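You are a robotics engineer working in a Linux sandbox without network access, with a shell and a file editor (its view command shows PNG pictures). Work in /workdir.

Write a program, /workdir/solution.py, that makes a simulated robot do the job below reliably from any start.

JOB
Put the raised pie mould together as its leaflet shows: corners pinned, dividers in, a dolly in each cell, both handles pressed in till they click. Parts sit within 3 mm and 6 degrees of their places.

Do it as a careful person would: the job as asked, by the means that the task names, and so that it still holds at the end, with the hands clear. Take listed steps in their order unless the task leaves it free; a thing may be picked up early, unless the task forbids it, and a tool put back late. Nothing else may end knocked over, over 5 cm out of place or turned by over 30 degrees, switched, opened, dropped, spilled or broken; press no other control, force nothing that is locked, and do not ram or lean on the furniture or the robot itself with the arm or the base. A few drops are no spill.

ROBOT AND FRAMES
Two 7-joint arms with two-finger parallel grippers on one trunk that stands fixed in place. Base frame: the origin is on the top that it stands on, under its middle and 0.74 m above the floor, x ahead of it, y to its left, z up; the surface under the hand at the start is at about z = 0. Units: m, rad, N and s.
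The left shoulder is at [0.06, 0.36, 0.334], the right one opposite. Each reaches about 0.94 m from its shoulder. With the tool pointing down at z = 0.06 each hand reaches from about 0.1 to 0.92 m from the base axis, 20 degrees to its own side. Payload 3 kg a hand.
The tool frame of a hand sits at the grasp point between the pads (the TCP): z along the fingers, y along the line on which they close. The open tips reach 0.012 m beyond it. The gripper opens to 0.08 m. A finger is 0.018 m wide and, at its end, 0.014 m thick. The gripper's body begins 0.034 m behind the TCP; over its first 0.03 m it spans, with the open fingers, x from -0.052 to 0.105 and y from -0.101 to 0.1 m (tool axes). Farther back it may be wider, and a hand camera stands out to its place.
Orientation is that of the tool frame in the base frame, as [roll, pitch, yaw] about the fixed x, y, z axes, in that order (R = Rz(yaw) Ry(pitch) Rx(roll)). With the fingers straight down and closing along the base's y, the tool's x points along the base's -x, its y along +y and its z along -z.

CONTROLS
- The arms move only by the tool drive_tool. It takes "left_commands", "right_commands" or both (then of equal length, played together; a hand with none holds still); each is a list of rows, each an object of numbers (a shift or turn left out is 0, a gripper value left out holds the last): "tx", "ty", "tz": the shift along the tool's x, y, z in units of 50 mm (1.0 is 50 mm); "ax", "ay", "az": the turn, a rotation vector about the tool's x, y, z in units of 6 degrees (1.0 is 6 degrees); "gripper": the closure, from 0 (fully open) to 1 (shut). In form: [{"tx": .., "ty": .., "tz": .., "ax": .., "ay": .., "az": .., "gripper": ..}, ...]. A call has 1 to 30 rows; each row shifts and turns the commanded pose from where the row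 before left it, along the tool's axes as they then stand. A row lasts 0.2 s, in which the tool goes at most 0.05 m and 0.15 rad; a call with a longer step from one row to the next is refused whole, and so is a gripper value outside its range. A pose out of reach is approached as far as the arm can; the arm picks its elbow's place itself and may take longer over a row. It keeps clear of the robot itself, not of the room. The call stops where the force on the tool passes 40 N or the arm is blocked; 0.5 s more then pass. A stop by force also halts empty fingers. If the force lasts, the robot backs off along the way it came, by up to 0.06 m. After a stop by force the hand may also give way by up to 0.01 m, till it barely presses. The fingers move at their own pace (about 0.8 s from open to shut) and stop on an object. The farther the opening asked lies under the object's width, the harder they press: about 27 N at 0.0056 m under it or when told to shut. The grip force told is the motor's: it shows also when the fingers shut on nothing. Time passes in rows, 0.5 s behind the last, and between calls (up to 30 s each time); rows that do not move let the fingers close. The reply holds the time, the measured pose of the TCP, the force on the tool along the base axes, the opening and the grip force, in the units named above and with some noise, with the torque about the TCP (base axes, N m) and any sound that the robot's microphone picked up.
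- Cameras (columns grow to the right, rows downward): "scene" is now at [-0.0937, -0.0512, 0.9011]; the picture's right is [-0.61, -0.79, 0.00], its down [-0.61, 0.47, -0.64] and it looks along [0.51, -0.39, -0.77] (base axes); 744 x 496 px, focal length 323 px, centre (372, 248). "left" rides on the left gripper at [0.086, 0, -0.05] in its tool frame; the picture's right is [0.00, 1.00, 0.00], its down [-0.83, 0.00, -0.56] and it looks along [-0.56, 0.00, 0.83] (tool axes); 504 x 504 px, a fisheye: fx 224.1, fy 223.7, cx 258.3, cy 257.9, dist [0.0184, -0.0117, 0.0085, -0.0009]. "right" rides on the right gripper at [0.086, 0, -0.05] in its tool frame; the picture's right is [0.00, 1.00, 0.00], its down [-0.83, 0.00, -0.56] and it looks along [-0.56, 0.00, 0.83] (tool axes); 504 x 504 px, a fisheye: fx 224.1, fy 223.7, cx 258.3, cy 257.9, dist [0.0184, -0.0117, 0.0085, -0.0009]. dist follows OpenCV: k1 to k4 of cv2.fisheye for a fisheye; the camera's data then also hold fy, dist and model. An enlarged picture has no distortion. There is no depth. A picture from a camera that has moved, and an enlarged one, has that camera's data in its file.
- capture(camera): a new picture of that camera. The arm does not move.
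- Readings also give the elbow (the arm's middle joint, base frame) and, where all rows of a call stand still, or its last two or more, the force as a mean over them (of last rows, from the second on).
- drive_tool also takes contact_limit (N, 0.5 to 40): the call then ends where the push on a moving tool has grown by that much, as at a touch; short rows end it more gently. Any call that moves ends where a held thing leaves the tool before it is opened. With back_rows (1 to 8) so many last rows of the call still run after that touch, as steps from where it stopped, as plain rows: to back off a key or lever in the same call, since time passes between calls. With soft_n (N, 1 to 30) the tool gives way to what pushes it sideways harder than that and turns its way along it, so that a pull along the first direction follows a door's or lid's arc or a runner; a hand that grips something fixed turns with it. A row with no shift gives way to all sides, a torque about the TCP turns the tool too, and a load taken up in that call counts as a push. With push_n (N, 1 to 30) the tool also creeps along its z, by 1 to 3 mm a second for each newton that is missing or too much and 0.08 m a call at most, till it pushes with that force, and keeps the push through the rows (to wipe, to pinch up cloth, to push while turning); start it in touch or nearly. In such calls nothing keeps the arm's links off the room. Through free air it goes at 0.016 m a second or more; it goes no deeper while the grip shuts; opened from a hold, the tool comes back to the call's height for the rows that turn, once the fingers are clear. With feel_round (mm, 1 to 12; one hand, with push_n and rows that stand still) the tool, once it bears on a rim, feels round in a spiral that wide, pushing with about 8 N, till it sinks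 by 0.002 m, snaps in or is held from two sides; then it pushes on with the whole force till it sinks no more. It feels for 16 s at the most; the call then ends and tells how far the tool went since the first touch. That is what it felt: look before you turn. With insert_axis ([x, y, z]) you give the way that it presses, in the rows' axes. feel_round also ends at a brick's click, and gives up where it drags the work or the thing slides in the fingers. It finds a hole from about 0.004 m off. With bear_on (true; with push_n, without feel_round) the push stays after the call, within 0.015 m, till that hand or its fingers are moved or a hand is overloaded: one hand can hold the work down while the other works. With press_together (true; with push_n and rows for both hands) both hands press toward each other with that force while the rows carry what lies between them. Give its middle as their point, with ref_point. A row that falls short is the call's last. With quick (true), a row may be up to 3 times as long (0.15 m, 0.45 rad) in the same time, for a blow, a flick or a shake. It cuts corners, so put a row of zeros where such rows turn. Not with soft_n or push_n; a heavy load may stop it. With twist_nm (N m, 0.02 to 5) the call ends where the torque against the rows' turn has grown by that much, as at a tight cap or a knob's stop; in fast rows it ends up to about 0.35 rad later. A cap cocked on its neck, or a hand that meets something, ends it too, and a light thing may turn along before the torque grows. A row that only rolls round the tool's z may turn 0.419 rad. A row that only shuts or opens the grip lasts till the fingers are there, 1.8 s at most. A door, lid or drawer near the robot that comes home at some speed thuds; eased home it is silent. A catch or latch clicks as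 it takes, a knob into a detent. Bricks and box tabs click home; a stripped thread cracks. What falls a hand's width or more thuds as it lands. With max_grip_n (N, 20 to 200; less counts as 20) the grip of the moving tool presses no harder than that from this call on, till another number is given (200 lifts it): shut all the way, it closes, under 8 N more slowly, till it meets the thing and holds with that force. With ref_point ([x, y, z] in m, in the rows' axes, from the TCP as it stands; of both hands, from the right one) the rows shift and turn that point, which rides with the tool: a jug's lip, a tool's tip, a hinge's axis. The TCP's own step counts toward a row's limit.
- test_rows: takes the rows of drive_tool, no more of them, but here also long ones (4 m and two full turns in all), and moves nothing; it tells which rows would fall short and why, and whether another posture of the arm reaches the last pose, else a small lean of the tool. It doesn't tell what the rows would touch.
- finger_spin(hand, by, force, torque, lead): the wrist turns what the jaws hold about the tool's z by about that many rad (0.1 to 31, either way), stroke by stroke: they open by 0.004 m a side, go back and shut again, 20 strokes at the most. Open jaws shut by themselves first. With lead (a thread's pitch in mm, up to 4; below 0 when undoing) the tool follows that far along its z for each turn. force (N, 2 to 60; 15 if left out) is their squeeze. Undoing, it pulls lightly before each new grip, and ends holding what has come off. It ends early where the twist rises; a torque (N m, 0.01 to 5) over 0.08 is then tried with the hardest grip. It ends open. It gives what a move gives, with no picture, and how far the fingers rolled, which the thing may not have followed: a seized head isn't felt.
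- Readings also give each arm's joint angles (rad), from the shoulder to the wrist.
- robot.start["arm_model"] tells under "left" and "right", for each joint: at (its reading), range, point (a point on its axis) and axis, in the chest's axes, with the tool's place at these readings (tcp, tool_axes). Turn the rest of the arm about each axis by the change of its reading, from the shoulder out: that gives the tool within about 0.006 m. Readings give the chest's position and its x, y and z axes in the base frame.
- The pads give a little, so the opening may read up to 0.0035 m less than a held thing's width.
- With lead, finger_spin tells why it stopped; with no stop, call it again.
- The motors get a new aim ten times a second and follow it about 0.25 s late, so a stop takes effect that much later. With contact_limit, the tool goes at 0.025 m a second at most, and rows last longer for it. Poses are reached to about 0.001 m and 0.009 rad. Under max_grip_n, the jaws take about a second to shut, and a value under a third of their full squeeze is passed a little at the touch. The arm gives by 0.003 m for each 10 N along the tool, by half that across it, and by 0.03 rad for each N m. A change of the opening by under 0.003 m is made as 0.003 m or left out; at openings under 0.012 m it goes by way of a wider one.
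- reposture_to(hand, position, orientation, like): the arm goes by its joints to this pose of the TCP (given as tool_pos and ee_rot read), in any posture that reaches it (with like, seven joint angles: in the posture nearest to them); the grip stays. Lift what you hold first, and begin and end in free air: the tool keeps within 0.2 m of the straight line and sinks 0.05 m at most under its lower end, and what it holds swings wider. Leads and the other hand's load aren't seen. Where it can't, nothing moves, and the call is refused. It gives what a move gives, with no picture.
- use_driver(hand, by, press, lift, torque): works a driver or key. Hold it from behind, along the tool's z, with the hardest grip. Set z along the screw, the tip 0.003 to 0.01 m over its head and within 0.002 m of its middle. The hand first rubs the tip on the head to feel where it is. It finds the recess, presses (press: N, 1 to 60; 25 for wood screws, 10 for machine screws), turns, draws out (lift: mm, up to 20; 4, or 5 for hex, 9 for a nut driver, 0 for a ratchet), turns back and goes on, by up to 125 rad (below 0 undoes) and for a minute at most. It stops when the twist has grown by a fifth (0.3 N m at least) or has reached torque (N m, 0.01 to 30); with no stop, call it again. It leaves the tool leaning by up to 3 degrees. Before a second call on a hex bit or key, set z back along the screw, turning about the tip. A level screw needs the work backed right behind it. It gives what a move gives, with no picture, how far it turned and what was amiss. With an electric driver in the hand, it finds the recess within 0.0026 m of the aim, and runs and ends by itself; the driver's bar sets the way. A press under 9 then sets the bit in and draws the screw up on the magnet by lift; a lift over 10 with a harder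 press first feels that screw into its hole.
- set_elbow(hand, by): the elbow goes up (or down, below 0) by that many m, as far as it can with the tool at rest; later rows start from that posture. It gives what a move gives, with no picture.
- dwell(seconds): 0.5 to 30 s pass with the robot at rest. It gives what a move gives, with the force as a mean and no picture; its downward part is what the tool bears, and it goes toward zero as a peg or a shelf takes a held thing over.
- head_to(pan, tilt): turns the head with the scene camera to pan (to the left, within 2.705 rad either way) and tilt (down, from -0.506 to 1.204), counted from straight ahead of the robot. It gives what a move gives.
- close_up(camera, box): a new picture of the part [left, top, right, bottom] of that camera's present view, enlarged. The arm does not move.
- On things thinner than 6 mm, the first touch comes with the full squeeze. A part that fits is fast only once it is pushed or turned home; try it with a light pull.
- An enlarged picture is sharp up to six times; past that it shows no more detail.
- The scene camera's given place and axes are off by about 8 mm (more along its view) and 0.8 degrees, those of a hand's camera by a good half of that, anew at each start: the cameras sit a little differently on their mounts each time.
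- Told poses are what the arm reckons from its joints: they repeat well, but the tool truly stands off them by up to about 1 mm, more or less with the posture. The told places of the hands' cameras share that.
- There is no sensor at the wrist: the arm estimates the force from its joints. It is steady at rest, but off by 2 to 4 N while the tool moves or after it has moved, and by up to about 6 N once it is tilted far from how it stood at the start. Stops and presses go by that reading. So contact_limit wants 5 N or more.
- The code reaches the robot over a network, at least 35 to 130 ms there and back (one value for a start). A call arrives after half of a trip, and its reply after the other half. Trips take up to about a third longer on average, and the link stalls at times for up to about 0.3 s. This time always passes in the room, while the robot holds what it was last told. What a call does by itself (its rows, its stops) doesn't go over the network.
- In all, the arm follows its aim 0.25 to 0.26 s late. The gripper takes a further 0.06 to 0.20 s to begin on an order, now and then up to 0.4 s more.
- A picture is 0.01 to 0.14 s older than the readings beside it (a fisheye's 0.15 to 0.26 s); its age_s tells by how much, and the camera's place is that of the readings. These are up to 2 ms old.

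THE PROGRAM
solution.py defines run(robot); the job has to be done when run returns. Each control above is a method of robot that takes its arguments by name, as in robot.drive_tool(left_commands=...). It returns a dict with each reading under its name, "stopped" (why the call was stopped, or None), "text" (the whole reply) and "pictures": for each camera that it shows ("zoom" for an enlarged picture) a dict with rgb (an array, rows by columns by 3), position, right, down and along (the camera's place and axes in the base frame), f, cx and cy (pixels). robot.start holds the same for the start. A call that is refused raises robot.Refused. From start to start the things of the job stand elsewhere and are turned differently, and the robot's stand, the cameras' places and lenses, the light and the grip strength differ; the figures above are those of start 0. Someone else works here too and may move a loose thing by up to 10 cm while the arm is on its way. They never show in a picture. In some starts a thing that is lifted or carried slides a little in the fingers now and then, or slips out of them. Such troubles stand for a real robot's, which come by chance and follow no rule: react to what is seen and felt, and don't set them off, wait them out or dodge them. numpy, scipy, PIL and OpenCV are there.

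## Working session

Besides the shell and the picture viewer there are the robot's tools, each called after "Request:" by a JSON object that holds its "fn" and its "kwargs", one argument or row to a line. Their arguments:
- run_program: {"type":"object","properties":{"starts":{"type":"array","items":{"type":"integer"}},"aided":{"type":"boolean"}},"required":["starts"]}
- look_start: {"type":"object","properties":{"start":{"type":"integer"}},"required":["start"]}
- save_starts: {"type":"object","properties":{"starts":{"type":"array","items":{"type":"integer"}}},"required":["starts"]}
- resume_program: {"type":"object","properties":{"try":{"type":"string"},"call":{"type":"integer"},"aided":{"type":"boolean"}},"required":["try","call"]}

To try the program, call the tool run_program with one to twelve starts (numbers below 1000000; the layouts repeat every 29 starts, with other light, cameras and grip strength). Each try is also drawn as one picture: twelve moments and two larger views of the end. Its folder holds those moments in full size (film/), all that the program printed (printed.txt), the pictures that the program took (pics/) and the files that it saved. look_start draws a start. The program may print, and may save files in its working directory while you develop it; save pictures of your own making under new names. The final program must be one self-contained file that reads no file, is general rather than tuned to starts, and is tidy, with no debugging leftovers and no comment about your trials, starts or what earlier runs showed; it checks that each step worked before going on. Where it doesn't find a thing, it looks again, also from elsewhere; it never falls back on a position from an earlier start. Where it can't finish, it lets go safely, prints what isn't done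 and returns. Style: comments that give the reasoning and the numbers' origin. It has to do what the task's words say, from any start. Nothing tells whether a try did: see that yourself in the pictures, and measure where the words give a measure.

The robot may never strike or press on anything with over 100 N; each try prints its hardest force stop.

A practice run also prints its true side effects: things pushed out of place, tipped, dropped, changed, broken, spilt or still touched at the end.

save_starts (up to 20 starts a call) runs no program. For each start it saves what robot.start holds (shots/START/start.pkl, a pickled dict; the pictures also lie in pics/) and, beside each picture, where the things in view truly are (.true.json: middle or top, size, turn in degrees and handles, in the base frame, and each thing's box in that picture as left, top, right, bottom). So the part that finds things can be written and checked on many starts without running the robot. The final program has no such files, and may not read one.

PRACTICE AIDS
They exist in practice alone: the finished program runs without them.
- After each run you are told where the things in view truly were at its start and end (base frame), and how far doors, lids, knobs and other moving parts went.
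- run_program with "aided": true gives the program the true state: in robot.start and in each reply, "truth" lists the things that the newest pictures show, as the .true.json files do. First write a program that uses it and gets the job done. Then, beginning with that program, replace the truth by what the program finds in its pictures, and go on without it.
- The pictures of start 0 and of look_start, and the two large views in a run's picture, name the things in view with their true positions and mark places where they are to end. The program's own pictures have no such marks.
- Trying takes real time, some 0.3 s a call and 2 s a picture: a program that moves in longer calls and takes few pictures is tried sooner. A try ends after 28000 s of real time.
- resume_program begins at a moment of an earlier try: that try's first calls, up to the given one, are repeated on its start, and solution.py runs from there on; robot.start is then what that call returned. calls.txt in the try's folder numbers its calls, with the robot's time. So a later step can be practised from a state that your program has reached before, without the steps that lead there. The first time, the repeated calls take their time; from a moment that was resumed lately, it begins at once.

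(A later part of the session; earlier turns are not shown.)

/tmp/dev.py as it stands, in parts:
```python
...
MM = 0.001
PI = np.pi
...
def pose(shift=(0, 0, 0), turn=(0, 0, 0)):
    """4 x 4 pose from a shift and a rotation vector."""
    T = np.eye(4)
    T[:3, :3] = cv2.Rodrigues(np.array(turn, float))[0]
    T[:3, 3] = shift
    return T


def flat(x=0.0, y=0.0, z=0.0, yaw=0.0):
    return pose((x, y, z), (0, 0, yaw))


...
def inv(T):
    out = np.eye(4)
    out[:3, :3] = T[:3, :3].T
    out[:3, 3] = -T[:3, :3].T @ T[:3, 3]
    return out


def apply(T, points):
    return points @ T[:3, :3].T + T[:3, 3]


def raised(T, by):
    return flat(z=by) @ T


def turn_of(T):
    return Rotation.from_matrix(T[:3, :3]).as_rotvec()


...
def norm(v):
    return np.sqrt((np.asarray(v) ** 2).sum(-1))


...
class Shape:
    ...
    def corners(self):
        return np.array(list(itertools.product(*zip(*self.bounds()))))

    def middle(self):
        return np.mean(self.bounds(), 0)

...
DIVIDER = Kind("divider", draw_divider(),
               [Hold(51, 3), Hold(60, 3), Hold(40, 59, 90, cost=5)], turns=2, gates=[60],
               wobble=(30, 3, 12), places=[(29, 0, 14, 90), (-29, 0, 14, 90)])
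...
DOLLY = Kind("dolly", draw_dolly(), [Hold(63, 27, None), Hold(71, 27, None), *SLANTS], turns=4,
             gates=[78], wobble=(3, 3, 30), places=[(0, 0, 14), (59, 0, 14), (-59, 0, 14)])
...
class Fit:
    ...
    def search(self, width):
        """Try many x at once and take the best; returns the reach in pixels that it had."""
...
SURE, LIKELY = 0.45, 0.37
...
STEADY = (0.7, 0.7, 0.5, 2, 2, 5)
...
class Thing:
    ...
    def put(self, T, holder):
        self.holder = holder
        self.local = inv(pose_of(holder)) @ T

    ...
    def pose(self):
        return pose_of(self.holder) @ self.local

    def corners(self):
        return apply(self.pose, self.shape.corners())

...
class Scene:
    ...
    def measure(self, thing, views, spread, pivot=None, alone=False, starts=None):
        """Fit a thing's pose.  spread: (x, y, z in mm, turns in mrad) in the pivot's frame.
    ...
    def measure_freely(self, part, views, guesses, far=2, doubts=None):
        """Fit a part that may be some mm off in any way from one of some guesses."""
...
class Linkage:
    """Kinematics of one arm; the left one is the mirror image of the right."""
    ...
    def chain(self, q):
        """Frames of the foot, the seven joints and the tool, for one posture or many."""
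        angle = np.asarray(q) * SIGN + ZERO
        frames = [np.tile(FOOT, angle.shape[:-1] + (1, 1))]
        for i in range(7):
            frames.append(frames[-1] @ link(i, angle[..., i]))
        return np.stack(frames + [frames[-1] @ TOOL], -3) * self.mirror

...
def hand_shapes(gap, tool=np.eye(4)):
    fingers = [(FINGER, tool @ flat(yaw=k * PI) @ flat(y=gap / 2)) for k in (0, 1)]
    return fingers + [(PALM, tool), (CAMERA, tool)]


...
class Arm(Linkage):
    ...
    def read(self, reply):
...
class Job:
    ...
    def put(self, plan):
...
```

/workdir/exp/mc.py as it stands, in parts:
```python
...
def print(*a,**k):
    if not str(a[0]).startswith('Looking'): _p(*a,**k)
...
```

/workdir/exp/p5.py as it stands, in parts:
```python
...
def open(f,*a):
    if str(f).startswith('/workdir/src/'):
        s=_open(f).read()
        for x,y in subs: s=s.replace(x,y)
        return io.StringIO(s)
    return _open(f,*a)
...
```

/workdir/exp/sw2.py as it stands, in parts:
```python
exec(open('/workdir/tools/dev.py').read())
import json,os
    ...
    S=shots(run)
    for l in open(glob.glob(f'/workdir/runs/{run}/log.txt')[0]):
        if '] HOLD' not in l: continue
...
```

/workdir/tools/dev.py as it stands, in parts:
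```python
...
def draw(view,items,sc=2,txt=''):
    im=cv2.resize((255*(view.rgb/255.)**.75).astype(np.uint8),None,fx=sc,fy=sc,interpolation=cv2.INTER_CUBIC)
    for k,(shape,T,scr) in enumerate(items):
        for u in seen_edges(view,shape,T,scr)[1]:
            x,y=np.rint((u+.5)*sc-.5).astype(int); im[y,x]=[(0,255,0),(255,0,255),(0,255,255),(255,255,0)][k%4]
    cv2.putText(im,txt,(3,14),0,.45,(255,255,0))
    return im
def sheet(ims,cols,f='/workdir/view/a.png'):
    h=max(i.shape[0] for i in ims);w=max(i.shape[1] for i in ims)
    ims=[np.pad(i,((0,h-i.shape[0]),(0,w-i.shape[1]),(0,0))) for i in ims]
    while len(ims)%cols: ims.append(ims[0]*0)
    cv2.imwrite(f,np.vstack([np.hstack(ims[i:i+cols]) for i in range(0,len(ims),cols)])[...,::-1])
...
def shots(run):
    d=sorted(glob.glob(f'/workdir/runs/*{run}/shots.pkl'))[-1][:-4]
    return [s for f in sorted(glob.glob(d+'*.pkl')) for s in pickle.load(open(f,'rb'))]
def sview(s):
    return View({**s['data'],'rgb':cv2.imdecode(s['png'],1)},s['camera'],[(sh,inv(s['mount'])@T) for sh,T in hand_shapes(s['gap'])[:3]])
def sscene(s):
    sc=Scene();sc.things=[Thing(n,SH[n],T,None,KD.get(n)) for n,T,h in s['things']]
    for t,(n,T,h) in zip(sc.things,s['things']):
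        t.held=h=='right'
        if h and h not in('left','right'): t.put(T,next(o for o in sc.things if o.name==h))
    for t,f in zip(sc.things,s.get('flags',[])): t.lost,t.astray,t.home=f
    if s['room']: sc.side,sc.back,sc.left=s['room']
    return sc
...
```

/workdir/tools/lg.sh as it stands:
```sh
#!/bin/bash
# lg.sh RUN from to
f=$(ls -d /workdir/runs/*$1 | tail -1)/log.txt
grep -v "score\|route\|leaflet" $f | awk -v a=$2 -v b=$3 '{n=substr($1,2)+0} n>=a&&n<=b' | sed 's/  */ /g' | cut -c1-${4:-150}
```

Request:
{"fn": "resume_program", "kwargs": {
  "try": "067_start246",
  "call": 273
}}

```text
start 246: the program ran to its end; ended at 2439 s after 836 calls; force stops 0; side effects: none; picture: runs/069_start246/film.png
truly, at the start (base frame, m): mould base middle [0.241, -0.177, 0.007], turned -174.0 degrees; long mould wall middle [0.394, 0.104, 0.044], turned -82.0 degrees; short mould wall middle [0.327, 0.151, 0.044], turned -82.0 degrees; copper divider middle [0.267, 0.142, 0.048], turned -82.0 degrees; long mould wall middle [0.454, 0.113, 0.044], turned -82.0 degrees; short mould wall middle [0.343, 0.04, 0.044], turned -82.0 degrees; copper divider middle [0.284, 0.031, 0.048], turned -82.0 degrees; corner pin middle [0.439, -0.403, 0.048], turned -97.0 degrees; corner pin middle [0.433, -0.446, 0.048], turned -97.0 degrees; corner pin middle [0.485, -0.408, 0.048], turned -97.0 degrees; corner pin middle [0.479, -0.451, 0.048], turned -97.0 degrees; pie dolly middle [0.444, -0.546, 0.045], turned -127.0 degrees; pie dolly middle [0.281, -0.368, 0.045], turned -146.0 degrees; pie dolly middle [0.252, -0.457, 0.045], turned -77.0 degrees; mould handle middle [0.397, -0.378, 0.043], turned -7.0 degrees; mould handle middle [0.387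, -0.459, 0.043], turned -7.0 degrees
truly, at the end (base frame, m): mould base middle [0.315, -0.171, 0.007], turned -174.0 degrees; long mould wall middle [0.318, -0.203, 0.04], turned -174.0 degrees; short mould wall middle [0.404, -0.161, 0.04], turned -84.0 degrees; copper divider middle [0.267, 0.146, 0.052], turned -81.0 degrees; long mould wall middle [0.311, -0.137, 0.04], turned 6.0 degrees; short mould wall middle [0.225, -0.18, 0.04], turned -84.0 degrees; copper divider middle [0.344, -0.167, 0.053], turned -84.0 degrees; corner pin middle [0.4, -0.128, 0.049], turned -42.0 degrees; corner pin middle [0.221, -0.147, 0.049], turned -42.0 degrees; corner pin middle [0.407, -0.192, 0.049], turned -45.0 degrees; corner pin middle [0.228, -0.212, 0.049], turned -15.0 degrees; pie dolly middle [0.444, -0.546, 0.045], turned -127.0 degrees; pie dolly middle [0.281, -0.368, 0.045], turned -146.0 degrees; pie dolly middle [0.252, -0.457, 0.045], turned -77.0 degrees; mould handle middle [0.397, -0.378, 0.043], turned -7.0 degrees; mould handle middle [0.387, -0.459, 0.043], turned -7.0 degrees
Looking again, because a part has slipped out of the fingers.
Looking again, because the hands have no way to pass the divider.
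Looking again, because a part has slipped out of the fingers.
Looking again, because the hand has no way to get at the divider.
Looking again, because the arm does not get into the posture that was planned.
Looking again, because the divider does not go into its place.
Looking again, because the divider does not go into its place.
Looking again, because the divider does not sit in its place.
Looking again, because the divider does not go into its place.
Looking again, because the divider does not go into its place.
Looking again, because the divider does not go into its place.
Looking again, because the divider does not go into its place.
Looking again, because the divider does not go into its place.
Looking again, because the divider does not go into its place.
Looking again, because the divider does not go into its place.
Looking again, because the divider does not go into its place.
Not finished, because the divider does not go into its place. Not in place: 1 x divider, 3 x dolly, 2 x handle.
```

```bash
cd /workdir && cp bak/solution_067.py solution.py && md5sum solution.py && grep -E "TROUBLE|PICK|PASS|LAY|HOLD|taker|SEEK|MOVE|STALE|NUDGE|SLID|GAVE|cpu" runs/069_start246/log.txt | sed -E 's/([0-9]\.[0-9]{2})[0-9]{4,}/\1/g; s/ +/ /g' | cut -c1-120
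```

```text
32d9663d132149400787001964810901  solution.py
[5] HOLD divider [ 6.401 1.571 21.534] [-0.121 0.866 -0.024] 0.76 135 same 0.19 -23
[5] PASS left 23.05 0.003 [-0.012 0. 0.024] [0.839 0. 0.544] True
[8] TROUBLE a part has slipped out of the fingers
[14] SEEK divider [0.274 0.145 0.051] [ 0.077 -0.176 0.981] 0 0
[17] SEEK divider [0.392 0.085 0.018] [ 0.008 -1. 0.003] 0.55 181.10
[17] PICK 4.02 0.05 [ 0. -0.011 0.039] [-0.01 1. -0.024]
[20] HOLD divider [-0.802 0.467 0.227] [0.003 0.005 0.002] 0.77 193 same 0.73 187
[20] PASS left 25.28 0.05 [-0. 0. 0.009] [ 0. -0.992 -0.123] True
[21] HOLD divider [-0.558 -0.644 0.399] [-0.003 0.003 0.002] 0.90 232 same 0.91 232
[22] taker sees [-1.613 0.2 1.996] 0.66
[23] taker sees [ 0.49 -0.373 -1.443] 0.47
[24] HOLD divider [-1.107 0.287 -1.003] [-0.006 -0.008 -0.003] 0.86 213 same 0.83 197
[24] TROUBLE the hands have no way to pass the divider
[28] HOLD divider [-0.976 0.169 -1.131] [-0.005 -0.003 -0.001] 0.84 209 same 0.81 197
[28] LAY DOWN divider [0.188 0.007 0.02 ]
[34] SEEK divider [0.273 0.142 0.055] [ 0.008 -0.162 0.987] 0 0
[37] SEEK divider [ 0.159 0.014 -0. ] [ 0.011 1. -0.005] 0.46 267.58
[37] PICK 4.52 0.05 [-0. 0.012 0.041] [ 0.001 -0.993 0.122]
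[40] HOLD divider [-0.632 0.113 0.507] [-0.015 -0.012 -0.004] 0.82 204 same 0.70 169
[40] PASS left 24.81 0.05 [-0. -0. 0.013] [0. 0.361 0.933] True
[40] TROUBLE a part has slipped out of the fingers
[46] SEEK divider [0.272 0.146 0.051] [ 0.044 -0.201 0.979] 0 0
[49] SEEK divider [0.233 0.294 0.03 ] [-0.041 -0.964 0.261] 0.50 193.21
[49] MOVE divider base [0.029 0. ] cost 0.9 lean 0.20 [ 1.1 -0. 0. 2.4 -0.1 0.9 -0.5] [ 1. -0.4 -0.4 2.8 -0.4 0.9 -0.7] 
[55] TROUBLE the hand has no way to get at the divider
[61] SEEK divider [0.233 0.294 0.03 ] [-0.04 -0.963 0.267] 0.62 235.57
[61] NUDGE divider [0.215 0.236 0.021] [-0.006 0.019] [-0.01 0.003 -1. ]
[61] TROUBLE the arm does not get into the posture that was planned
[67] SEEK divider [0.234 0.293 0.03 ] [-0.04 -0.966 0.256] 0.58 197.17
[67] PICK 10.30 0.062 [ 0. -0.012 0.022] [ 0.012 0.908 -0.418]
[70] HOLD divider [ 0.957 -0.165 2.675] [0.04 0.039 0.009] 0.83 246 same 0.32 61
[70] PASS left 25.52 0.05 [-0. 0. 0.049] [ 0. -0.9 0.436] True
[71] HOLD divider [ 0.516 -0.196 1.84 ] [-0.026 0.082 0.003] 0.76 241 same 0.32 52
[72] taker sees [ 0.88 -0.216 1.569] 0.77
[73] taker sees [ 0.575 -0.205 -1.76 ] 0.45
[74] HOLD divider [-0.657 -0.483 -0.187] [ 0.013 -0.007 0.013] 0.62 161 same 0.58 157
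[74] PASS right 3.76 0.003 [0. 0. 0.063] [-0.199 0. -0.98 ] False
[75] HOLD divider [-1.02 0.368 -0.128] [ 0.015 -0.007 0.01 ] 0.58 137 same 0.54 117
[76] taker sees [ 0.76 -0.772 0.984] 0.80
[77] taker sees [ 0.59 0.161 -1.623] 0.69
[78] HOLD divider [-1.926 -1.031 -3.723] [ 0.015 -0.138 0.015] 0.55 152 same 0.40 128
[78] MOVE divider base [-0.029 0. ] cost 1.5 lean 0.34 [ 0.1 -0.4 0.2 2.6 0.7 1.2 0.3] [ 1.3 -0.5 -0.5 2.8 -0.5 1.1 -0.5
[84] TROUBLE the divider does not go into its place
[88] HOLD divider [ 1.153 -0.94 -0.91 ] [0.001 0.347 0.013] 0.27 163 same 0.23 129
[88] MOVE divider base [-0.029 0. ] cost 1.5 lean 0.34 [ 0.9 0.2 -0.1 1.8 0.2 1.4 0.7] [ 1.2 -0.5 -0.4 2.8 -0.5 1.1 -0.5
[89] SLID 1
[94] TROUBLE the divider does not go into its place
[98] HOLD divider [ 7.848 -1.427 -0.581] [ 0.014 0.344 -0.002] 0.30 144 same 0.26 24
[98] MOVE divider base [-0.029 0. ] cost 4.7 lean 0.33 [ 0.9 0.2 -0.1 1.8 0.2 1.4 0.7] [-0. -0.7 1. 2.9 0.4 1. -1.2] t 1
[103] TROUBLE the divider does not sit in its place
[109] SEEK divider [ 0.285 -0.172 0.081] [0.938 0.027 0.346] 0.42 224.49
[109] NUDGE divider [ 0.289 -0.239 0.079] [-0.008 0.078] [-0.113 -0.459 -0.881]
[116] SEEK divider [ 0.286 -0.171 0.083] [0.94 0. 0.34] 0.43 142.49
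[116] PICK 2.62 0.003 [0.006 0. 0.037] [-0.853 -0.047 -0.52 ]
[119] HOLD divider [-1.055 -1.226 3.943] [0.011 0.242 0.019] 0.50 166 same 0.23 88
[119] PASS left 26.41 0.003 [-0.017 0. 0.013] [0.816 0. 0.579] True
[120] HOLD divider [ 2.3 -0.062 -0.534] [ 0.002 -0.022 0. ] 0.40 155 same 0.28 158
[121] taker sees [-1.395 -0.571 0.46 ] 0.49
[122] taker sees [ 0.262 0.201 -1.36 ] 0.44
[123] HOLD divider [-8.57 0.81 -6.434] [-0.016 -0.579 -0.013] 0.52 133 same 0.39 87
[123] PASS right 3.82 0.003 [0. 0. 0.065] [-0.565 0. -0.825] False
[124] HOLD divider [-0.848 -0.189 -2.898] [-0. -0.156 0.005] 0.60 139 same 0.44 127
[125] taker sees [-2.038 -0.728 -1.797] 0.40
[126] taker sees [1.692 0.054 1.345] 0.29
[127] HOLD divider [-7.153 -0.54 -1.317] [0.01 0.035 0.04 ] 0.35 90 same 0.29 54
[127] MOVE divider base [-0.029 0. ] cost 1.0 lean 0.60 [-0.2 0.2 0.4 2.5 1.4 2. 1.2] [ 0.7 -0.3 0.2 2.8 -0.4 1.2 -0.6] 
[133] TROUBLE the divider does not go into its place
[137] HOLD divider [ 2.232 -0.373 -2.246] [0.008 0.337 0. ] 0.48 150 same 0.20 102
[137] MOVE divider base [-0.029 0. ] cost 2.3 lean 0.26 [ 0.9 0.2 -0. 1.8 0.2 1.4 0.7] [ 0.9 -0.5 -0.2 2.9 -0.4 1. -0.7]
[143] SLID 1
[143] TROUBLE the divider does not go into its place
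[147] HOLD divider [-2.829 -1.227 4.61 ] [ 0.008 0.021 -0.005] 0.25 119 same 0.40 100
[147] MOVE divider base [-0.029 0. ] cost 3.1 lean 0.19 [ 0.8 0.2 -0. 1.8 0.2 1.4 0.7] [ 0.9 -0.6 -0.1 2.9 -0.3 0.9 -0.8
[153] TROUBLE the divider does not go into its place
[157] HOLD divider [-6.675 -0.49 0.488] [ 0.004 -0.199 -0. ] 0.63 124 same 0.49 102
[157] MOVE divider base [-0.029 0. ] cost 2.1 lean 0.38 [ 0.9 0.2 -0. 1.8 0.2 1.4 0.7] [ 0.3 -0.5 0.5 2.9 -0. 1. -0.9] t
[163] TROUBLE the divider does not go into its place
[167] HOLD divider [-5.391 -0.791 7.317] [0.002 0.08 0.003] 0.42 110 same 0.34 114
[167] MOVE divider base [-0.029 0. ] cost 2.9 lean 0.38 [ 0.8 0.2 -0. 1.8 0.2 1.4 0.7] [ 0.2 -0.6 0.7 2.9 0.1 1. -1. ] t
[173] TROUBLE the divider does not go into its place
[177] HOLD divider [ 4.08 -1.631 -0.65 ] [0.012 0.115 0.022] 0.50 127 same 0.36 48
[177] MOVE divider base [-0.029 0. ] cost 2.2 lean 0.27 [ 0.9 0.2 -0.1 1.8 0.2 1.4 0.7] [ 1.1 -0.5 -0.3 2.9 -0.4 1. -0.6
[183] TROUBLE the divider does not go into its place
[187] HOLD divider [ 3.907 -0.772 -3.851] [-0.008 0.039 0.011] 0.47 113 same 0.24 96
[187] MOVE divider base [-0.029 0. ] cost 2.9 lean 0.23 [ 0.8 0.2 -0. 1.8 0.2 1.4 0.7] [ 0.4 -0.6 0.4 2.9 0. 0.9 -1. ] t
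[188] SLID 0
[193] TROUBLE the divider does not go into its place
[197] HOLD divider [-5.609 -0.738 12.276] [ 0.003 0.038 -0.001] 0.44 88 same 0.41 79
[197] MOVE divider base [-0.029 0. ] cost 2.2 lean 0.23 [ 0.9 0.2 -0.1 1.8 0.2 1.4 0.7] [ 1. -0.5 -0.2 2.9 -0.3 1. -0.7]
[203] TROUBLE the divider does not go into its place
[207] HOLD divider [-8.885 -0.828 -0.582] [ 0.003 -0.236 -0.023] 0.37 103 same 0.37 59
[207] MOVE divider base [-0.029 0. ] cost 3.8 lean 0.47 [ 0.8 0.2 -0. 1.8 0.2 1.4 0.7] [ 1.9 -0.7 -1.1 2.8 -0.9 1.3 -0.2
[213] GAVE UP the divider does not go into its place
[220] cpu 570.91
```

View /workdir/runs/069_start246/film.png

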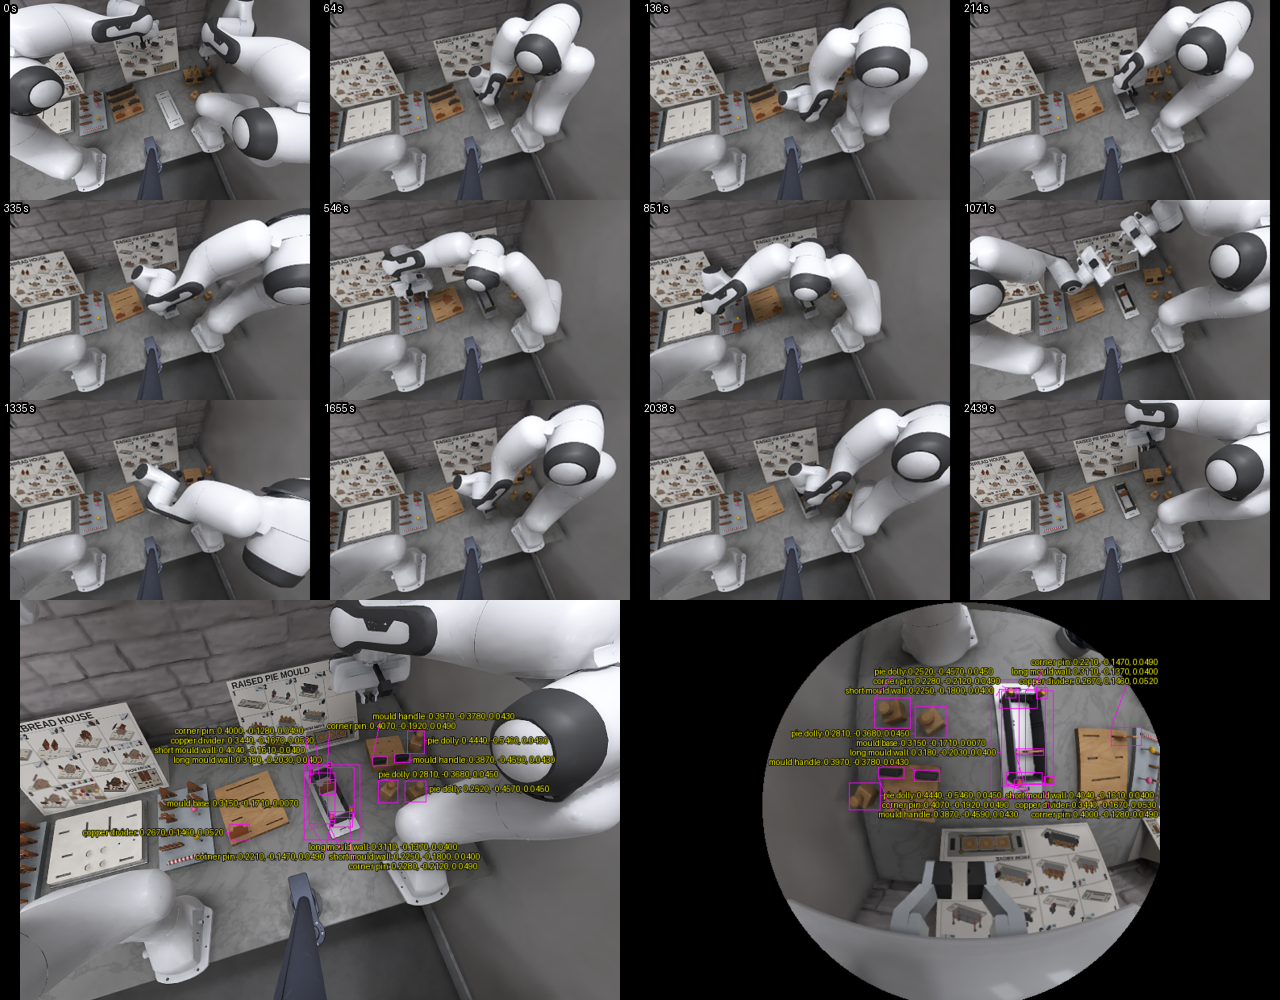

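```bash
cd /workdir && cat > exp/sw6.py <<'EOF'
exec(open('/workdir/tools/dev.py').read())
note=lambda *a:None
S=shots('069_start246');ims=[]
def held(i):
    s=S[i];return next((inv(s['tool'])@T for n,T,h in s['things'] if h==s['hand']),None)
L0=held(77)
for i in 77,78,80,83,87:
    s=S[i];v=sview(s);sc=sscene(s);part=next(t for t in sc.things if t.held)
    for L,n in (L0,'as passed'),(held(78),'corrected'):
        if i<83: ims.append(draw(v,[(DIVIDER.shape,inv(v.camera)@s['tool']@L,v.hand)],1,'%d %s'%(i,n)))
    out=[]
    for sw in np.arange(-.3,.31,.1):
        part.put(s['tool']@pose(turn=sw*Y)@L0,None);f=sc.measure(part,[v],(1.5,1.5,1.5,15,8,15),pivot=s['tool']);out.append('%+.1f:%.2f/%d'%(sw,f.support,f.evidence))
    print(i,*out)
sheet(ims[::2]+ims[1::2],3)
EOF
OMP_NUM_THREADS=1 timeout 300 python exp/sw6.py; bash tools/lg.sh 069_start246 78 84 130 | grep -v "fit base" | head -40
cat > exp/sw7.py <<'EOF'
import glob,re
for f in sorted(glob.glob('/workdir/runs/0[3-6]*/log.txt')):
    L=[re.sub(' +',' ',l.strip()) for l in open(f) if re.search('HOLD|taker sees|TROUBLE|MOVE|PASS|LAY|PICK',l)]
    for i,l in enumerate(L[:-2]):
        m=re.search(r'HOLD (divider|short wall|long wall) \[(.*?)\] \[(.*?)\] (-?[\d.]+) (-?\d+) same (-?[\d.]+) (-?\d+)',l)
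        if m and 'MOVE' in L[i+1] and ('069' not in f or 'taker' in L[i-1]):
            acc=float(m[4])>.37 and int(m[5])>1.15*int(m[7])
            print(f.split('/')[-2],l.split()[0],m[1][:5],'passed' if 'taker' in L[i-1] else 'retry','ACC' if acc else '-','swing',m[3].split()[1],m[4],m[5],'same',m[6],m[7],'->',L[i+2][:60] if 'TROUBLE' in L[i+2] else 'ok')
EOF
python exp/sw7.py
```

```text
77 -0.3:0.37/137 -0.2:0.34/154 -0.1:0.45/155 +0.0:0.70/148 +0.1:0.59/120 +0.2:0.54/93 +0.3:0.48/94
78 -0.3:0.30/86 -0.2:0.43/97 -0.1:0.50/116 +0.0:0.61/117 +0.1:0.65/117 +0.2:0.58/95 +0.3:0.49/71
80 -0.3:0.40/85 -0.2:0.36/111 -0.1:0.46/104 +0.0:0.67/119 +0.1:0.65/117 +0.2:0.48/99 +0.3:0.54/90
83 -0.3:0.43/71 -0.2:0.52/81 -0.1:0.54/84 +0.0:0.46/86 +0.1:0.45/94 +0.2:0.51/119 +0.3:0.54/121
87 -0.3:0.44/127 -0.2:0.29/130 -0.1:0.29/132 +0.0:0.29/134 +0.1:0.31/146 +0.2:0.31/113 +0.3:0.32/115
[78] fit divider held [-0.2 -0.6 -0.5 -2.5 -0.4 -0.8] sup 0.40 0.46 n 337
[78] fit divider held [ 1.4 -1. -2.9 -15.2 13.1 -14.7] sup 0.75 0.75 n 308
[78] fit divider held [ 0.1 0.2 -0. 9.2 -0.2 9.2] sup 0.75 0.75 n 326
[78] fit divider held [ 1.6 1.2 -1. -8.1 31.1 -10.1] sup 0.60 0.67 n 255
[78] fit divider held [-1.6 0.1 0.6 2. 36.9 2.1] sup 0.50 0.56 n 314
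[78] fit divider held [ 1.6 3.2 3.2 -10.8 19.2 -11. ] sup 0.45 0.52 n 237
[78] fit divider held [-0.2 0. 0.4 -0.1 -3.9 0.2] sup 0.50 0.57 n 239
[78] fit divider held [ -1.2 -1.1 1.2 -21.3 41. -6.3] sup 0.35 0.42 n 283
[78] fit divider held [-0.6 0. -0.1 -1.4 29.5 7.4] sup 0.38 0.45 n 330
[78] fit divider held [ -0.3 -1.1 3. -20.5 7.9 -13.6] sup 0.57 0.63 n 280
[78] fit divider held [-0.2 0.1 0.1 1.6 3.6 3.8] sup 0.55 0.62 n 358
[78] fit divider held [ -0. -1. -0.9 -16.5 -48.9 -19.2] sup 0.59 0.63 n 278
[78] fit divider held [-0.1 0.1 0. 4.2 1.4 -0. ] sup 0.60 0.64 n 289
[78] fit divider held [ -1.8 -0.6 0.3 -6.7 -96.2 -18.7] sup 0.57 0.58 n 298
[78] fit divider held [ 0.2 -0.1 0.1 2.3 -6.4 -7.6] sup 0.56 0.56 n 284
[78] HOLD divider [-1.926 -1.031 -3.723] [ 0.015 -0.138 0.015] 0.55 152 same 0.40 128
[78] MOVE divider base [-0.029 0. ] cost 1.5 lean 0.34 [ 0.1 -0.4 0.2 2.6 0.7 1.2 0.3] [ 1.3 -0.5 -0.5 2.8 -0.5 1.1 -0.5] t 1109.7
[79] fit divider held [ 0.4 0.3 -0. 2.2 0.8 -1.3] sup 0.51 0.58 n 360
[79] fit divider held [ 2. 0.4 -6.3 4.1 4.3 -1.1] sup 0.50 0.56 n 297
[79] fit divider held [ 0.6 0.3 -0.6 2.3 5.1 -1.2] sup 0.52 0.59 n 358
[81] fit divider held [ 0.4 0.4 -0.3 2.4 2.6 -1.2] sup 0.49 0.56 n 322
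[81] fit divider held [ 4. 0.3 13.1 -1.1 1.8 -0.2] sup 0.52 0.52 n 323
[81] fit divider held [ -0.2 0.5 2. -0.1 -42. -2.9] sup 0.53 0.58 n 276
[81] miss [ 0.2 -0.2 0.4] lag [-0.3 0.9] [0. 3. 3.] [ 1.4 0.5 -0.8]
[81] binds 60.00831105237959 [ 0.6 0.9 -1.4]
[81] binds 57.30932205972048 [ 1.3 1.9 -1.7]
[81] FEEL time: 1142.0 right joints allow a turn about the tool's z of: [2.618, -3.491] the right tool went since the first touch:
[81] binds 52.43291705842914 [ 0.3 3.4 -3.1]
[81] FEEL time: 1150.2 right joints allow a turn about the tool's z of: [2.443, -3.142] the right tool went since the first touch:
[81] STOP stopped in row 2 (right hand): it sank and bears again, or is held from two sides; the commanded pose is now the measure
[81] binds 43.60139838211843 [ 0.1 3.4 -0.8]
[81] binds 43.60139838211843 [ 0.1 3.4 -0.8]
[81] binds 43.60139838211843 [ 0.1 3.4 -0.8]
[81] binds 43.60139838211843 [ 0.1 3.4 -0.8]
[81] seat [ 0.94 -1.969 43.606] [ 0.1 3.4 -0.8]
[81] binds 43.60139838211843 [ 0.1 3.4 -0.8]
[82] fit divider held [ 1.6 0.4 1.8 -3. 1.7 7.4] sup 0.39 0.46 n 374
[82] fit divider held [-0.4 0.6 15.8 -1.3 5.6 7.5] sup 0.51 0.56 n 367
[82] fit divider held [ 0.1 0.4 3.6 -2.8 64.7 7.6] sup 0.42 0.49 n 386
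[84] fit divider held [-2.4 0.3 0.8 -0.2 0.7 7.5] sup 0.36 0.43 n 338
039_start132 [99] divid passed - swing 0.254 0.55 163 same 0.34 143 -> [107] TROUBLE the divider does not sit in its place
039_start134 [86] divid passed - swing 0.065 0.64 108 same 0.70 97 -> ok
043_start148 [52] long  passed - swing 0.003 0.52 143 same 0.53 143 -> ok
044_start140 [58] short passed - swing 0.001 0.64 137 same 0.64 137 -> ok
044_start140 [87] long  passed - swing -0.007 0.52 128 same 0.46 126 -> ok
044_start140 [173] divid passed - swing -0.013 0.77 168 same 0.66 165 -> ok
044_start143 [39] short passed ACC swing 0.04 0.73 182 same 0.59 143 -> ok
044_start143 [73] long  passed - swing -0.118 0.46 126 same 0.58 112 -> ok
044_start146 [92] short passed ACC swing 0.028 0.56 136 same 0.45 89 -> ok
044_start146 [142] long  passed ACC swing -0.018 0.62 194 same 0.62 164 -> ok
044_start146 [163] long  passed - swing 0.007 0.47 166 same 0.43 158 -> ok
044_start146 [212] divid passed - swing -0.012 0.64 153 same 0.60 134 -> ok
048_start172 [131] divid passed ACC swing -0.02 0.78 171 same 0.36 128 -> ok
049_start176 [113] long  passed - swing -0.006 0.54 118 same 0.58 109 -> ok
049_start177 [30] short passed ACC swing 0.068 0.52 126 same 0.45 106 -> ok
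049_start177 [194] divid passed - swing 0.016 0.65 131 same 0.56 135 -> ok
049_start178 [37] short passed - swing -0.002 0.68 101 same 0.77 93 -> ok
049_start178 [85] long  passed - swing -0.023 0.63 201 same 0.57 188 -> ok
049_start178 [193] divid passed ACC swing 0.127 0.52 135 same 0.67 99 -> [199] TROUBLE the divider does not go into its place
049_start178 [203] divid retry ACC swing -0.301 0.82 141 same 0.09 87 -> ok
049_start179 [28] short passed - swing 0.007 0.59 164 same 0.55 159 -> ok
049_start179 [138] divid passed - swing 0.014 0.64 128 same 0.33 119 -> ok
049_start180 [60] long  passed - swing -0.025 0.78 164 same 0.52 148 -> ok
058_start204 [72] divid passed - swing -0.008 0.76 156 same 0.70 149 -> ok
062_start221 [93] divid passed - swing 0.007 0.78 134 same 0.68 130 -> ok
062_start223 [58] long  passed ACC swing 0.011 0.58 183 same 0.55 159 -> ok
062_start226 [80] divid passed - swing 0.016 0.65 141 same 0.63 134 -> ok
065_start237 [43] short passed - swing 0.003 0.68 139 same 0.62 138 -> ok
069_start246 [78] divid passed ACC swing -0.138 0.55 152 same 0.40 128 -> [84] TROUBLE the divider does not go into its place
069_start246 [127] divid passed - swing 0.035 0.35 90 same 0.29 54 -> [133] TROUBLE the divider does not go into its place
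```

View /workdir/view/a.png

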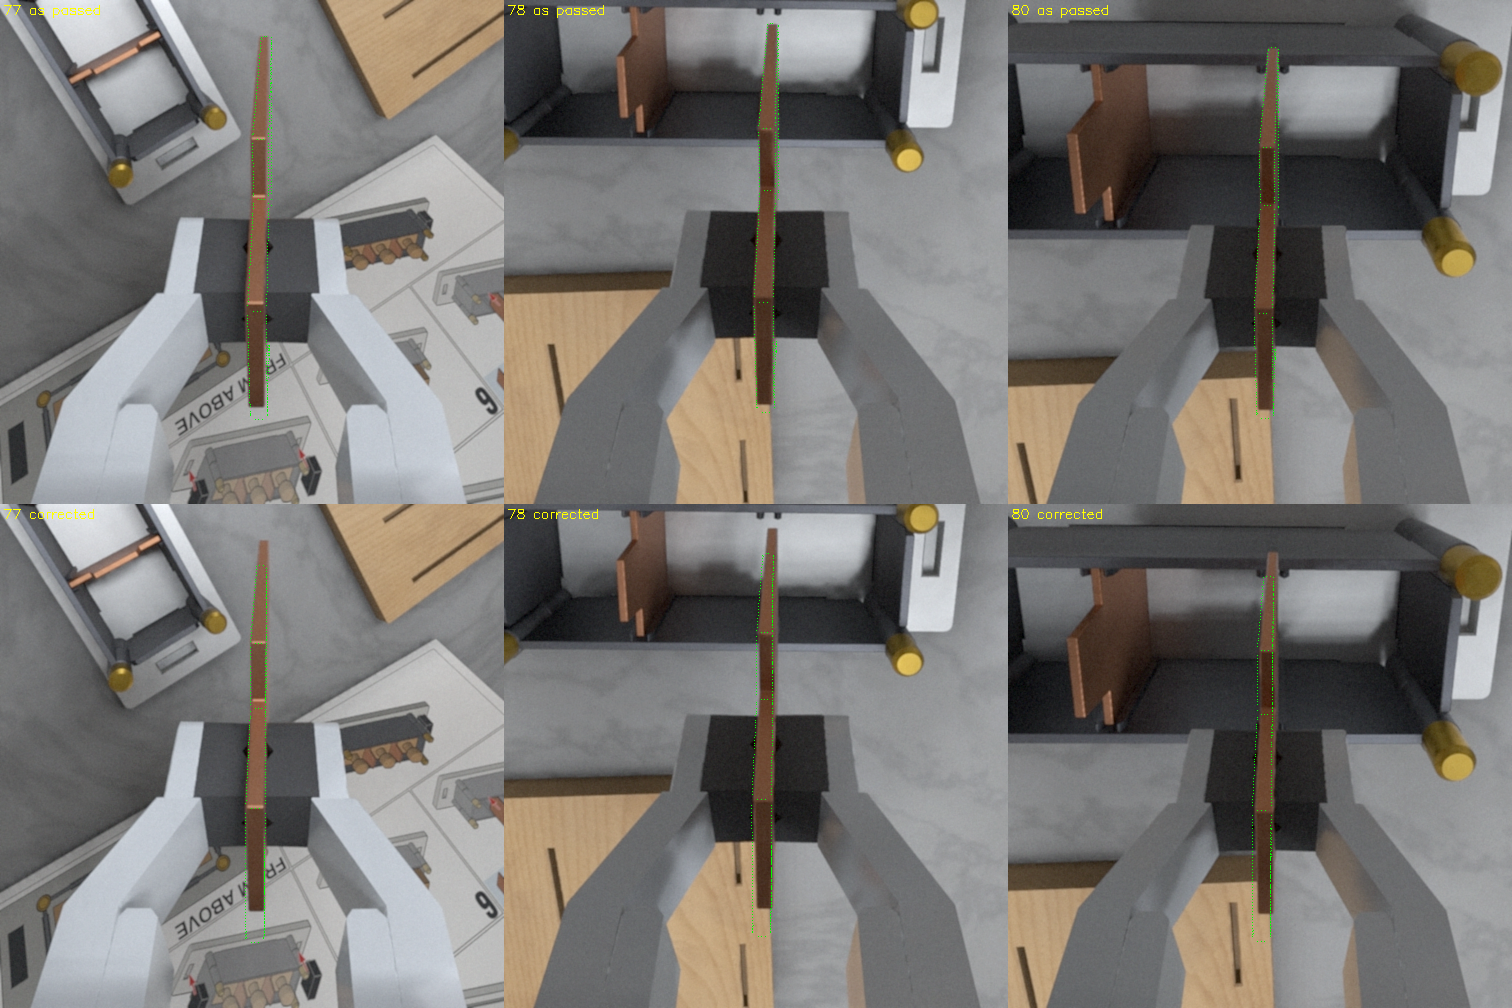

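```bash
cd /workdir && cat > exp/sw8.py <<'EOF'
exec(open('/workdir/tools/dev.py').read())
note=lambda *a:None
cv2.setNumThreads(1)
n=0
for run in sys.argv[1:]:
    S=shots(run);L=[l for l in open(f'/workdir/runs/{run}/log.txt') if re.search('HOLD|TROUBLE|MOVE|PICK',l)]
    for k,l in enumerate(L):
        if '] HOLD' not in l: continue
        i=int(l[1:l.index(']')])-1
        if i>=len(S) or '069' in run and i>130: break
        m=re.search(r'(-?[\d.]+) (-?\d+) same (-?[\d.]+) (-?\d+)',l)
        if m and float(m[1])>.7: continue
        s=S[i];sc=sscene(s);v=sview(s);tl=s['tool']
        o=Linkage('left' if s['hand']=='right' else 'right');v.hand+=hand_shapes(.03,inv(v.camera)@o.chain(s['lq'])[8])
        part=next((t for t,(_,T,h) in zip(sc.things,s['things']) if h==s['hand']),None)
        if not part: continue
        loc=inv(tl)@part.pose
        g=[raised(part.pose,-z*MM) for z in (0,7,14)]+[tl@pose(turn=w*Y)@loc for w in (-.3,-.15,.15,.3)]
        sp=[flat(yaw=j*PI/6) for j in ((0,-1,1) if part.kind is DOLLY else [0])]
        same=sc.measure(part,[v],STEADY);F=[sc.measure_freely(part,[v],[T@x]) for T in g for x in sp];res=[]
        for key in (lambda f:f.evidence),(lambda f:f.evidence*f.support):
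            f=max(F,key=key);res.append(f if f.support>LIKELY and key(f)>1.15*key(same) else same)
        P=[part.pose if f is same else f.pose for f in res];n+=1
        d=norm(apply(P[0],part.shape.corners())-apply(P[1],part.shape.corners())).max()*1000
        if d>3.5: print(run,i+1,part.name[:6],'A' if part.astray else '-','d %.0f same %.2f/%d'%(d,same.support,same.evidence),*['| %.2f/%d %s %s'%(f.support,f.evidence,(((inv(tl)@p-loc)@np.r_[part.shape.middle(),1])[:3]*1000).round(),turn_of(inv(tl)@p@inv(loc)).round(2)) for f,p in zip(res,P)],'TROUBLE' if any('TROUBLE' in x for x in L[k+1:k+3]) else 'ok',flush=True)
    print('done',run,n,flush=True)
EOF
export OMP_NUM_THREADS=1 OPENBLAS_NUM_THREADS=1
(timeout 200 python exp/sw8.py 069_start246 068_start246 049_start178 058_start198 058_start203 058_start204 062_start223 065_start237 049_start181 048_start172 > exp/sw8a.txt 2>&1 &) ; timeout 200 python exp/sw8.py 049_start177 044_start140 044_start143 044_start146 049_start179 049_start176 049_start180 > exp/sw8b.txt 2>&1; while pgrep -f exp/sw8.py | grep -qv $$ && [ $((c+=1)) -lt 5 ]; do sleep 2; done; cat exp/sw8?.txt | sed 's/  */ /g' | cut -c1-200
```

```text
069_start246 78 divide - d 13 same 0.39/126 | 0.54/153 [-1. -1. -4.] [ 0.01 -0.13 0.02] | 0.75/149 [-2. -1. 3.] [0.01 0.01 0.02] TROUBLE
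069_start246 88 divide - d 8 same 0.33/47 | 0.33/47 [0. 0. 0.] [ 0. 0. -0.] | 0.41/137 [-1. -1. -1.] [ 0.01 -0.15 0. ] TROUBLE
069_start246 98 divide - d 6 same 0.27/24 | 0.27/24 [0. 0. 0.] [ 0. -0. 0.] | 0.48/141 [ 2. -1. -1.] [ 0.02 0.06 -0.01] TROUBLE
069_start246 120 divide A d 8 same 0.33/155 | 0.33/155 [0. 0. 0.] [-0. 0. -0.] | 0.52/149 [ 5. -0. 1.] [ 0. -0.07 -0. ] ok
069_start246 123 divide A d 14 same 0.38/86 | 0.64/119 [6. 1. 5.] [-0.01 0.37 -0.02] | 0.67/116 [1. 1. 4.] [-0.01 0.19 -0.02] ok
069_start246 124 divide A d 13 same 0.44/127 | 0.44/127 [0. 0. 0.] [-0. -0. 0.] | 0.66/136 [ 1. -0. -5.] [-0. -0.17 0.01] ok
done 069_start246 10
068_start246 115 handle A d 18 same 0.17/59 | 0.17/59 [0. 0. 0.] [-0. -0. -0.] | 0.41/48 [-2. 2. -5.] [-0.18 0.35 0.11] TROUBLE
068_start246 132 handle A d 4 same 0.42/176 | 0.42/176 [0. 0. 0.] [ 0. 0. -0.] | 0.51/185 [ 0. -3. 0.] [0.04 0.01 0.05] ok
done 068_start246 20
049_start178 193 divide - d 12 same 0.67/98 | 0.48/134 [ 5. -1. -0.] [ 0.01 0.13 -0. ] | 0.73/123 [-0. -1. 1.] [ 0.01 -0. -0. ] TROUBLE
done 049_start178 36
058_start198 111 handle - d 4 same 0.37/115 | 0.37/115 [0. 0. 0.] [0. 0. 0.] | 0.66/115 [-2. 2. 1.] [ 0.02 -0. 0.03] ok
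done 058_start198 40
058_start203 94 dolly A d 5 same 0.40/87 | 0.42/123 [ 0. -0. 1.] [-0. -0.02 -0.01] | 0.54/118 [-1. -1. 1.] [ 0.01 -0.07 0. ] ok
done 058_start203 43
done 058_start204 45
done 062_start223 50
done 065_start237 59
049_start181 186 handle A d 7 same 0.51/70 | 0.55/84 [-2. 1. 1.] [-0.01 -0.05 -0.02] | 0.61/83 [ 2. -1. -2.] [0.01 0.01 0. ] ok
049_start181 190 handle A d 9 same 0.33/159 | 0.33/159 [0. 0. 0.] [ 0. -0. 0.] | 0.77/139 [ 0. -1. 1.] [0.02 0.38 0.02] TROUBLE
049_start181 197 handle A d 9 same 0.68/129 | 0.48/158 [-2. -1. -0.] [-0.03 -0.31 -0.04] | 0.68/129 [0. 0. 0.] [ 0. 0. -0.] ok
done 049_start181 69
done 048_start172 72
049_start177 30 short - d 7 same 0.33/119 | 0.33/119 [0. 0. 0.] [ 0. -0. 0.] | 0.52/127 [-0. 1. 3.] [-0.01 0.07 -0.01] ok
049_start177 223 dolly A d 4 same 0.45/137 | 0.45/137 [0. 0. 0.] [0. 0. 0.] | 0.53/141 [-3. -0. 2.] [-0. -0.01 0. ] ok
done 049_start177 12
044_start140 151 divide A d 20 same 0.52/63 | 0.46/86 [ 2. -0. 3.] [0.01 0.34 0.01] | 0.67/66 [-1. -0. 1.] [ 0.02 -0.01 0.02] ok
044_start140 152 divide A d 22 same 0.48/80 | 0.43/98 [-5. 0. -2.] [ 0. -0.22 0. ] | 0.63/84 [3. 0. 1.] [-0.01 0.07 -0.01] ok
044_start140 155 divide A d 14 same 0.35/61 | 0.50/105 [ 2. 0. -1.] [-0. 0.1 0.01] | 0.66/90 [1. 0. 3.] [0.01 0.3 0.01] TROUBLE
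044_start140 164 divide A d 22 same 0.55/62 | 0.47/117 [ 5. 0. -1.] [-0. 0.31 -0. ] | 0.69/114 [ 2. 0. -4.] [-0. -0.07 -0. ] ok
done 044_start140 35
done 044_start143 52
done 044_start146 68
049_start179 221 handle A d 4 same 0.44/54 | 0.63/140 [-0. 0. -1.] [-0.04 0.1 -0.07] | 0.67/136 [-1. 0. -1.] [-0.02 0.01 0.01] TROUBLE
```

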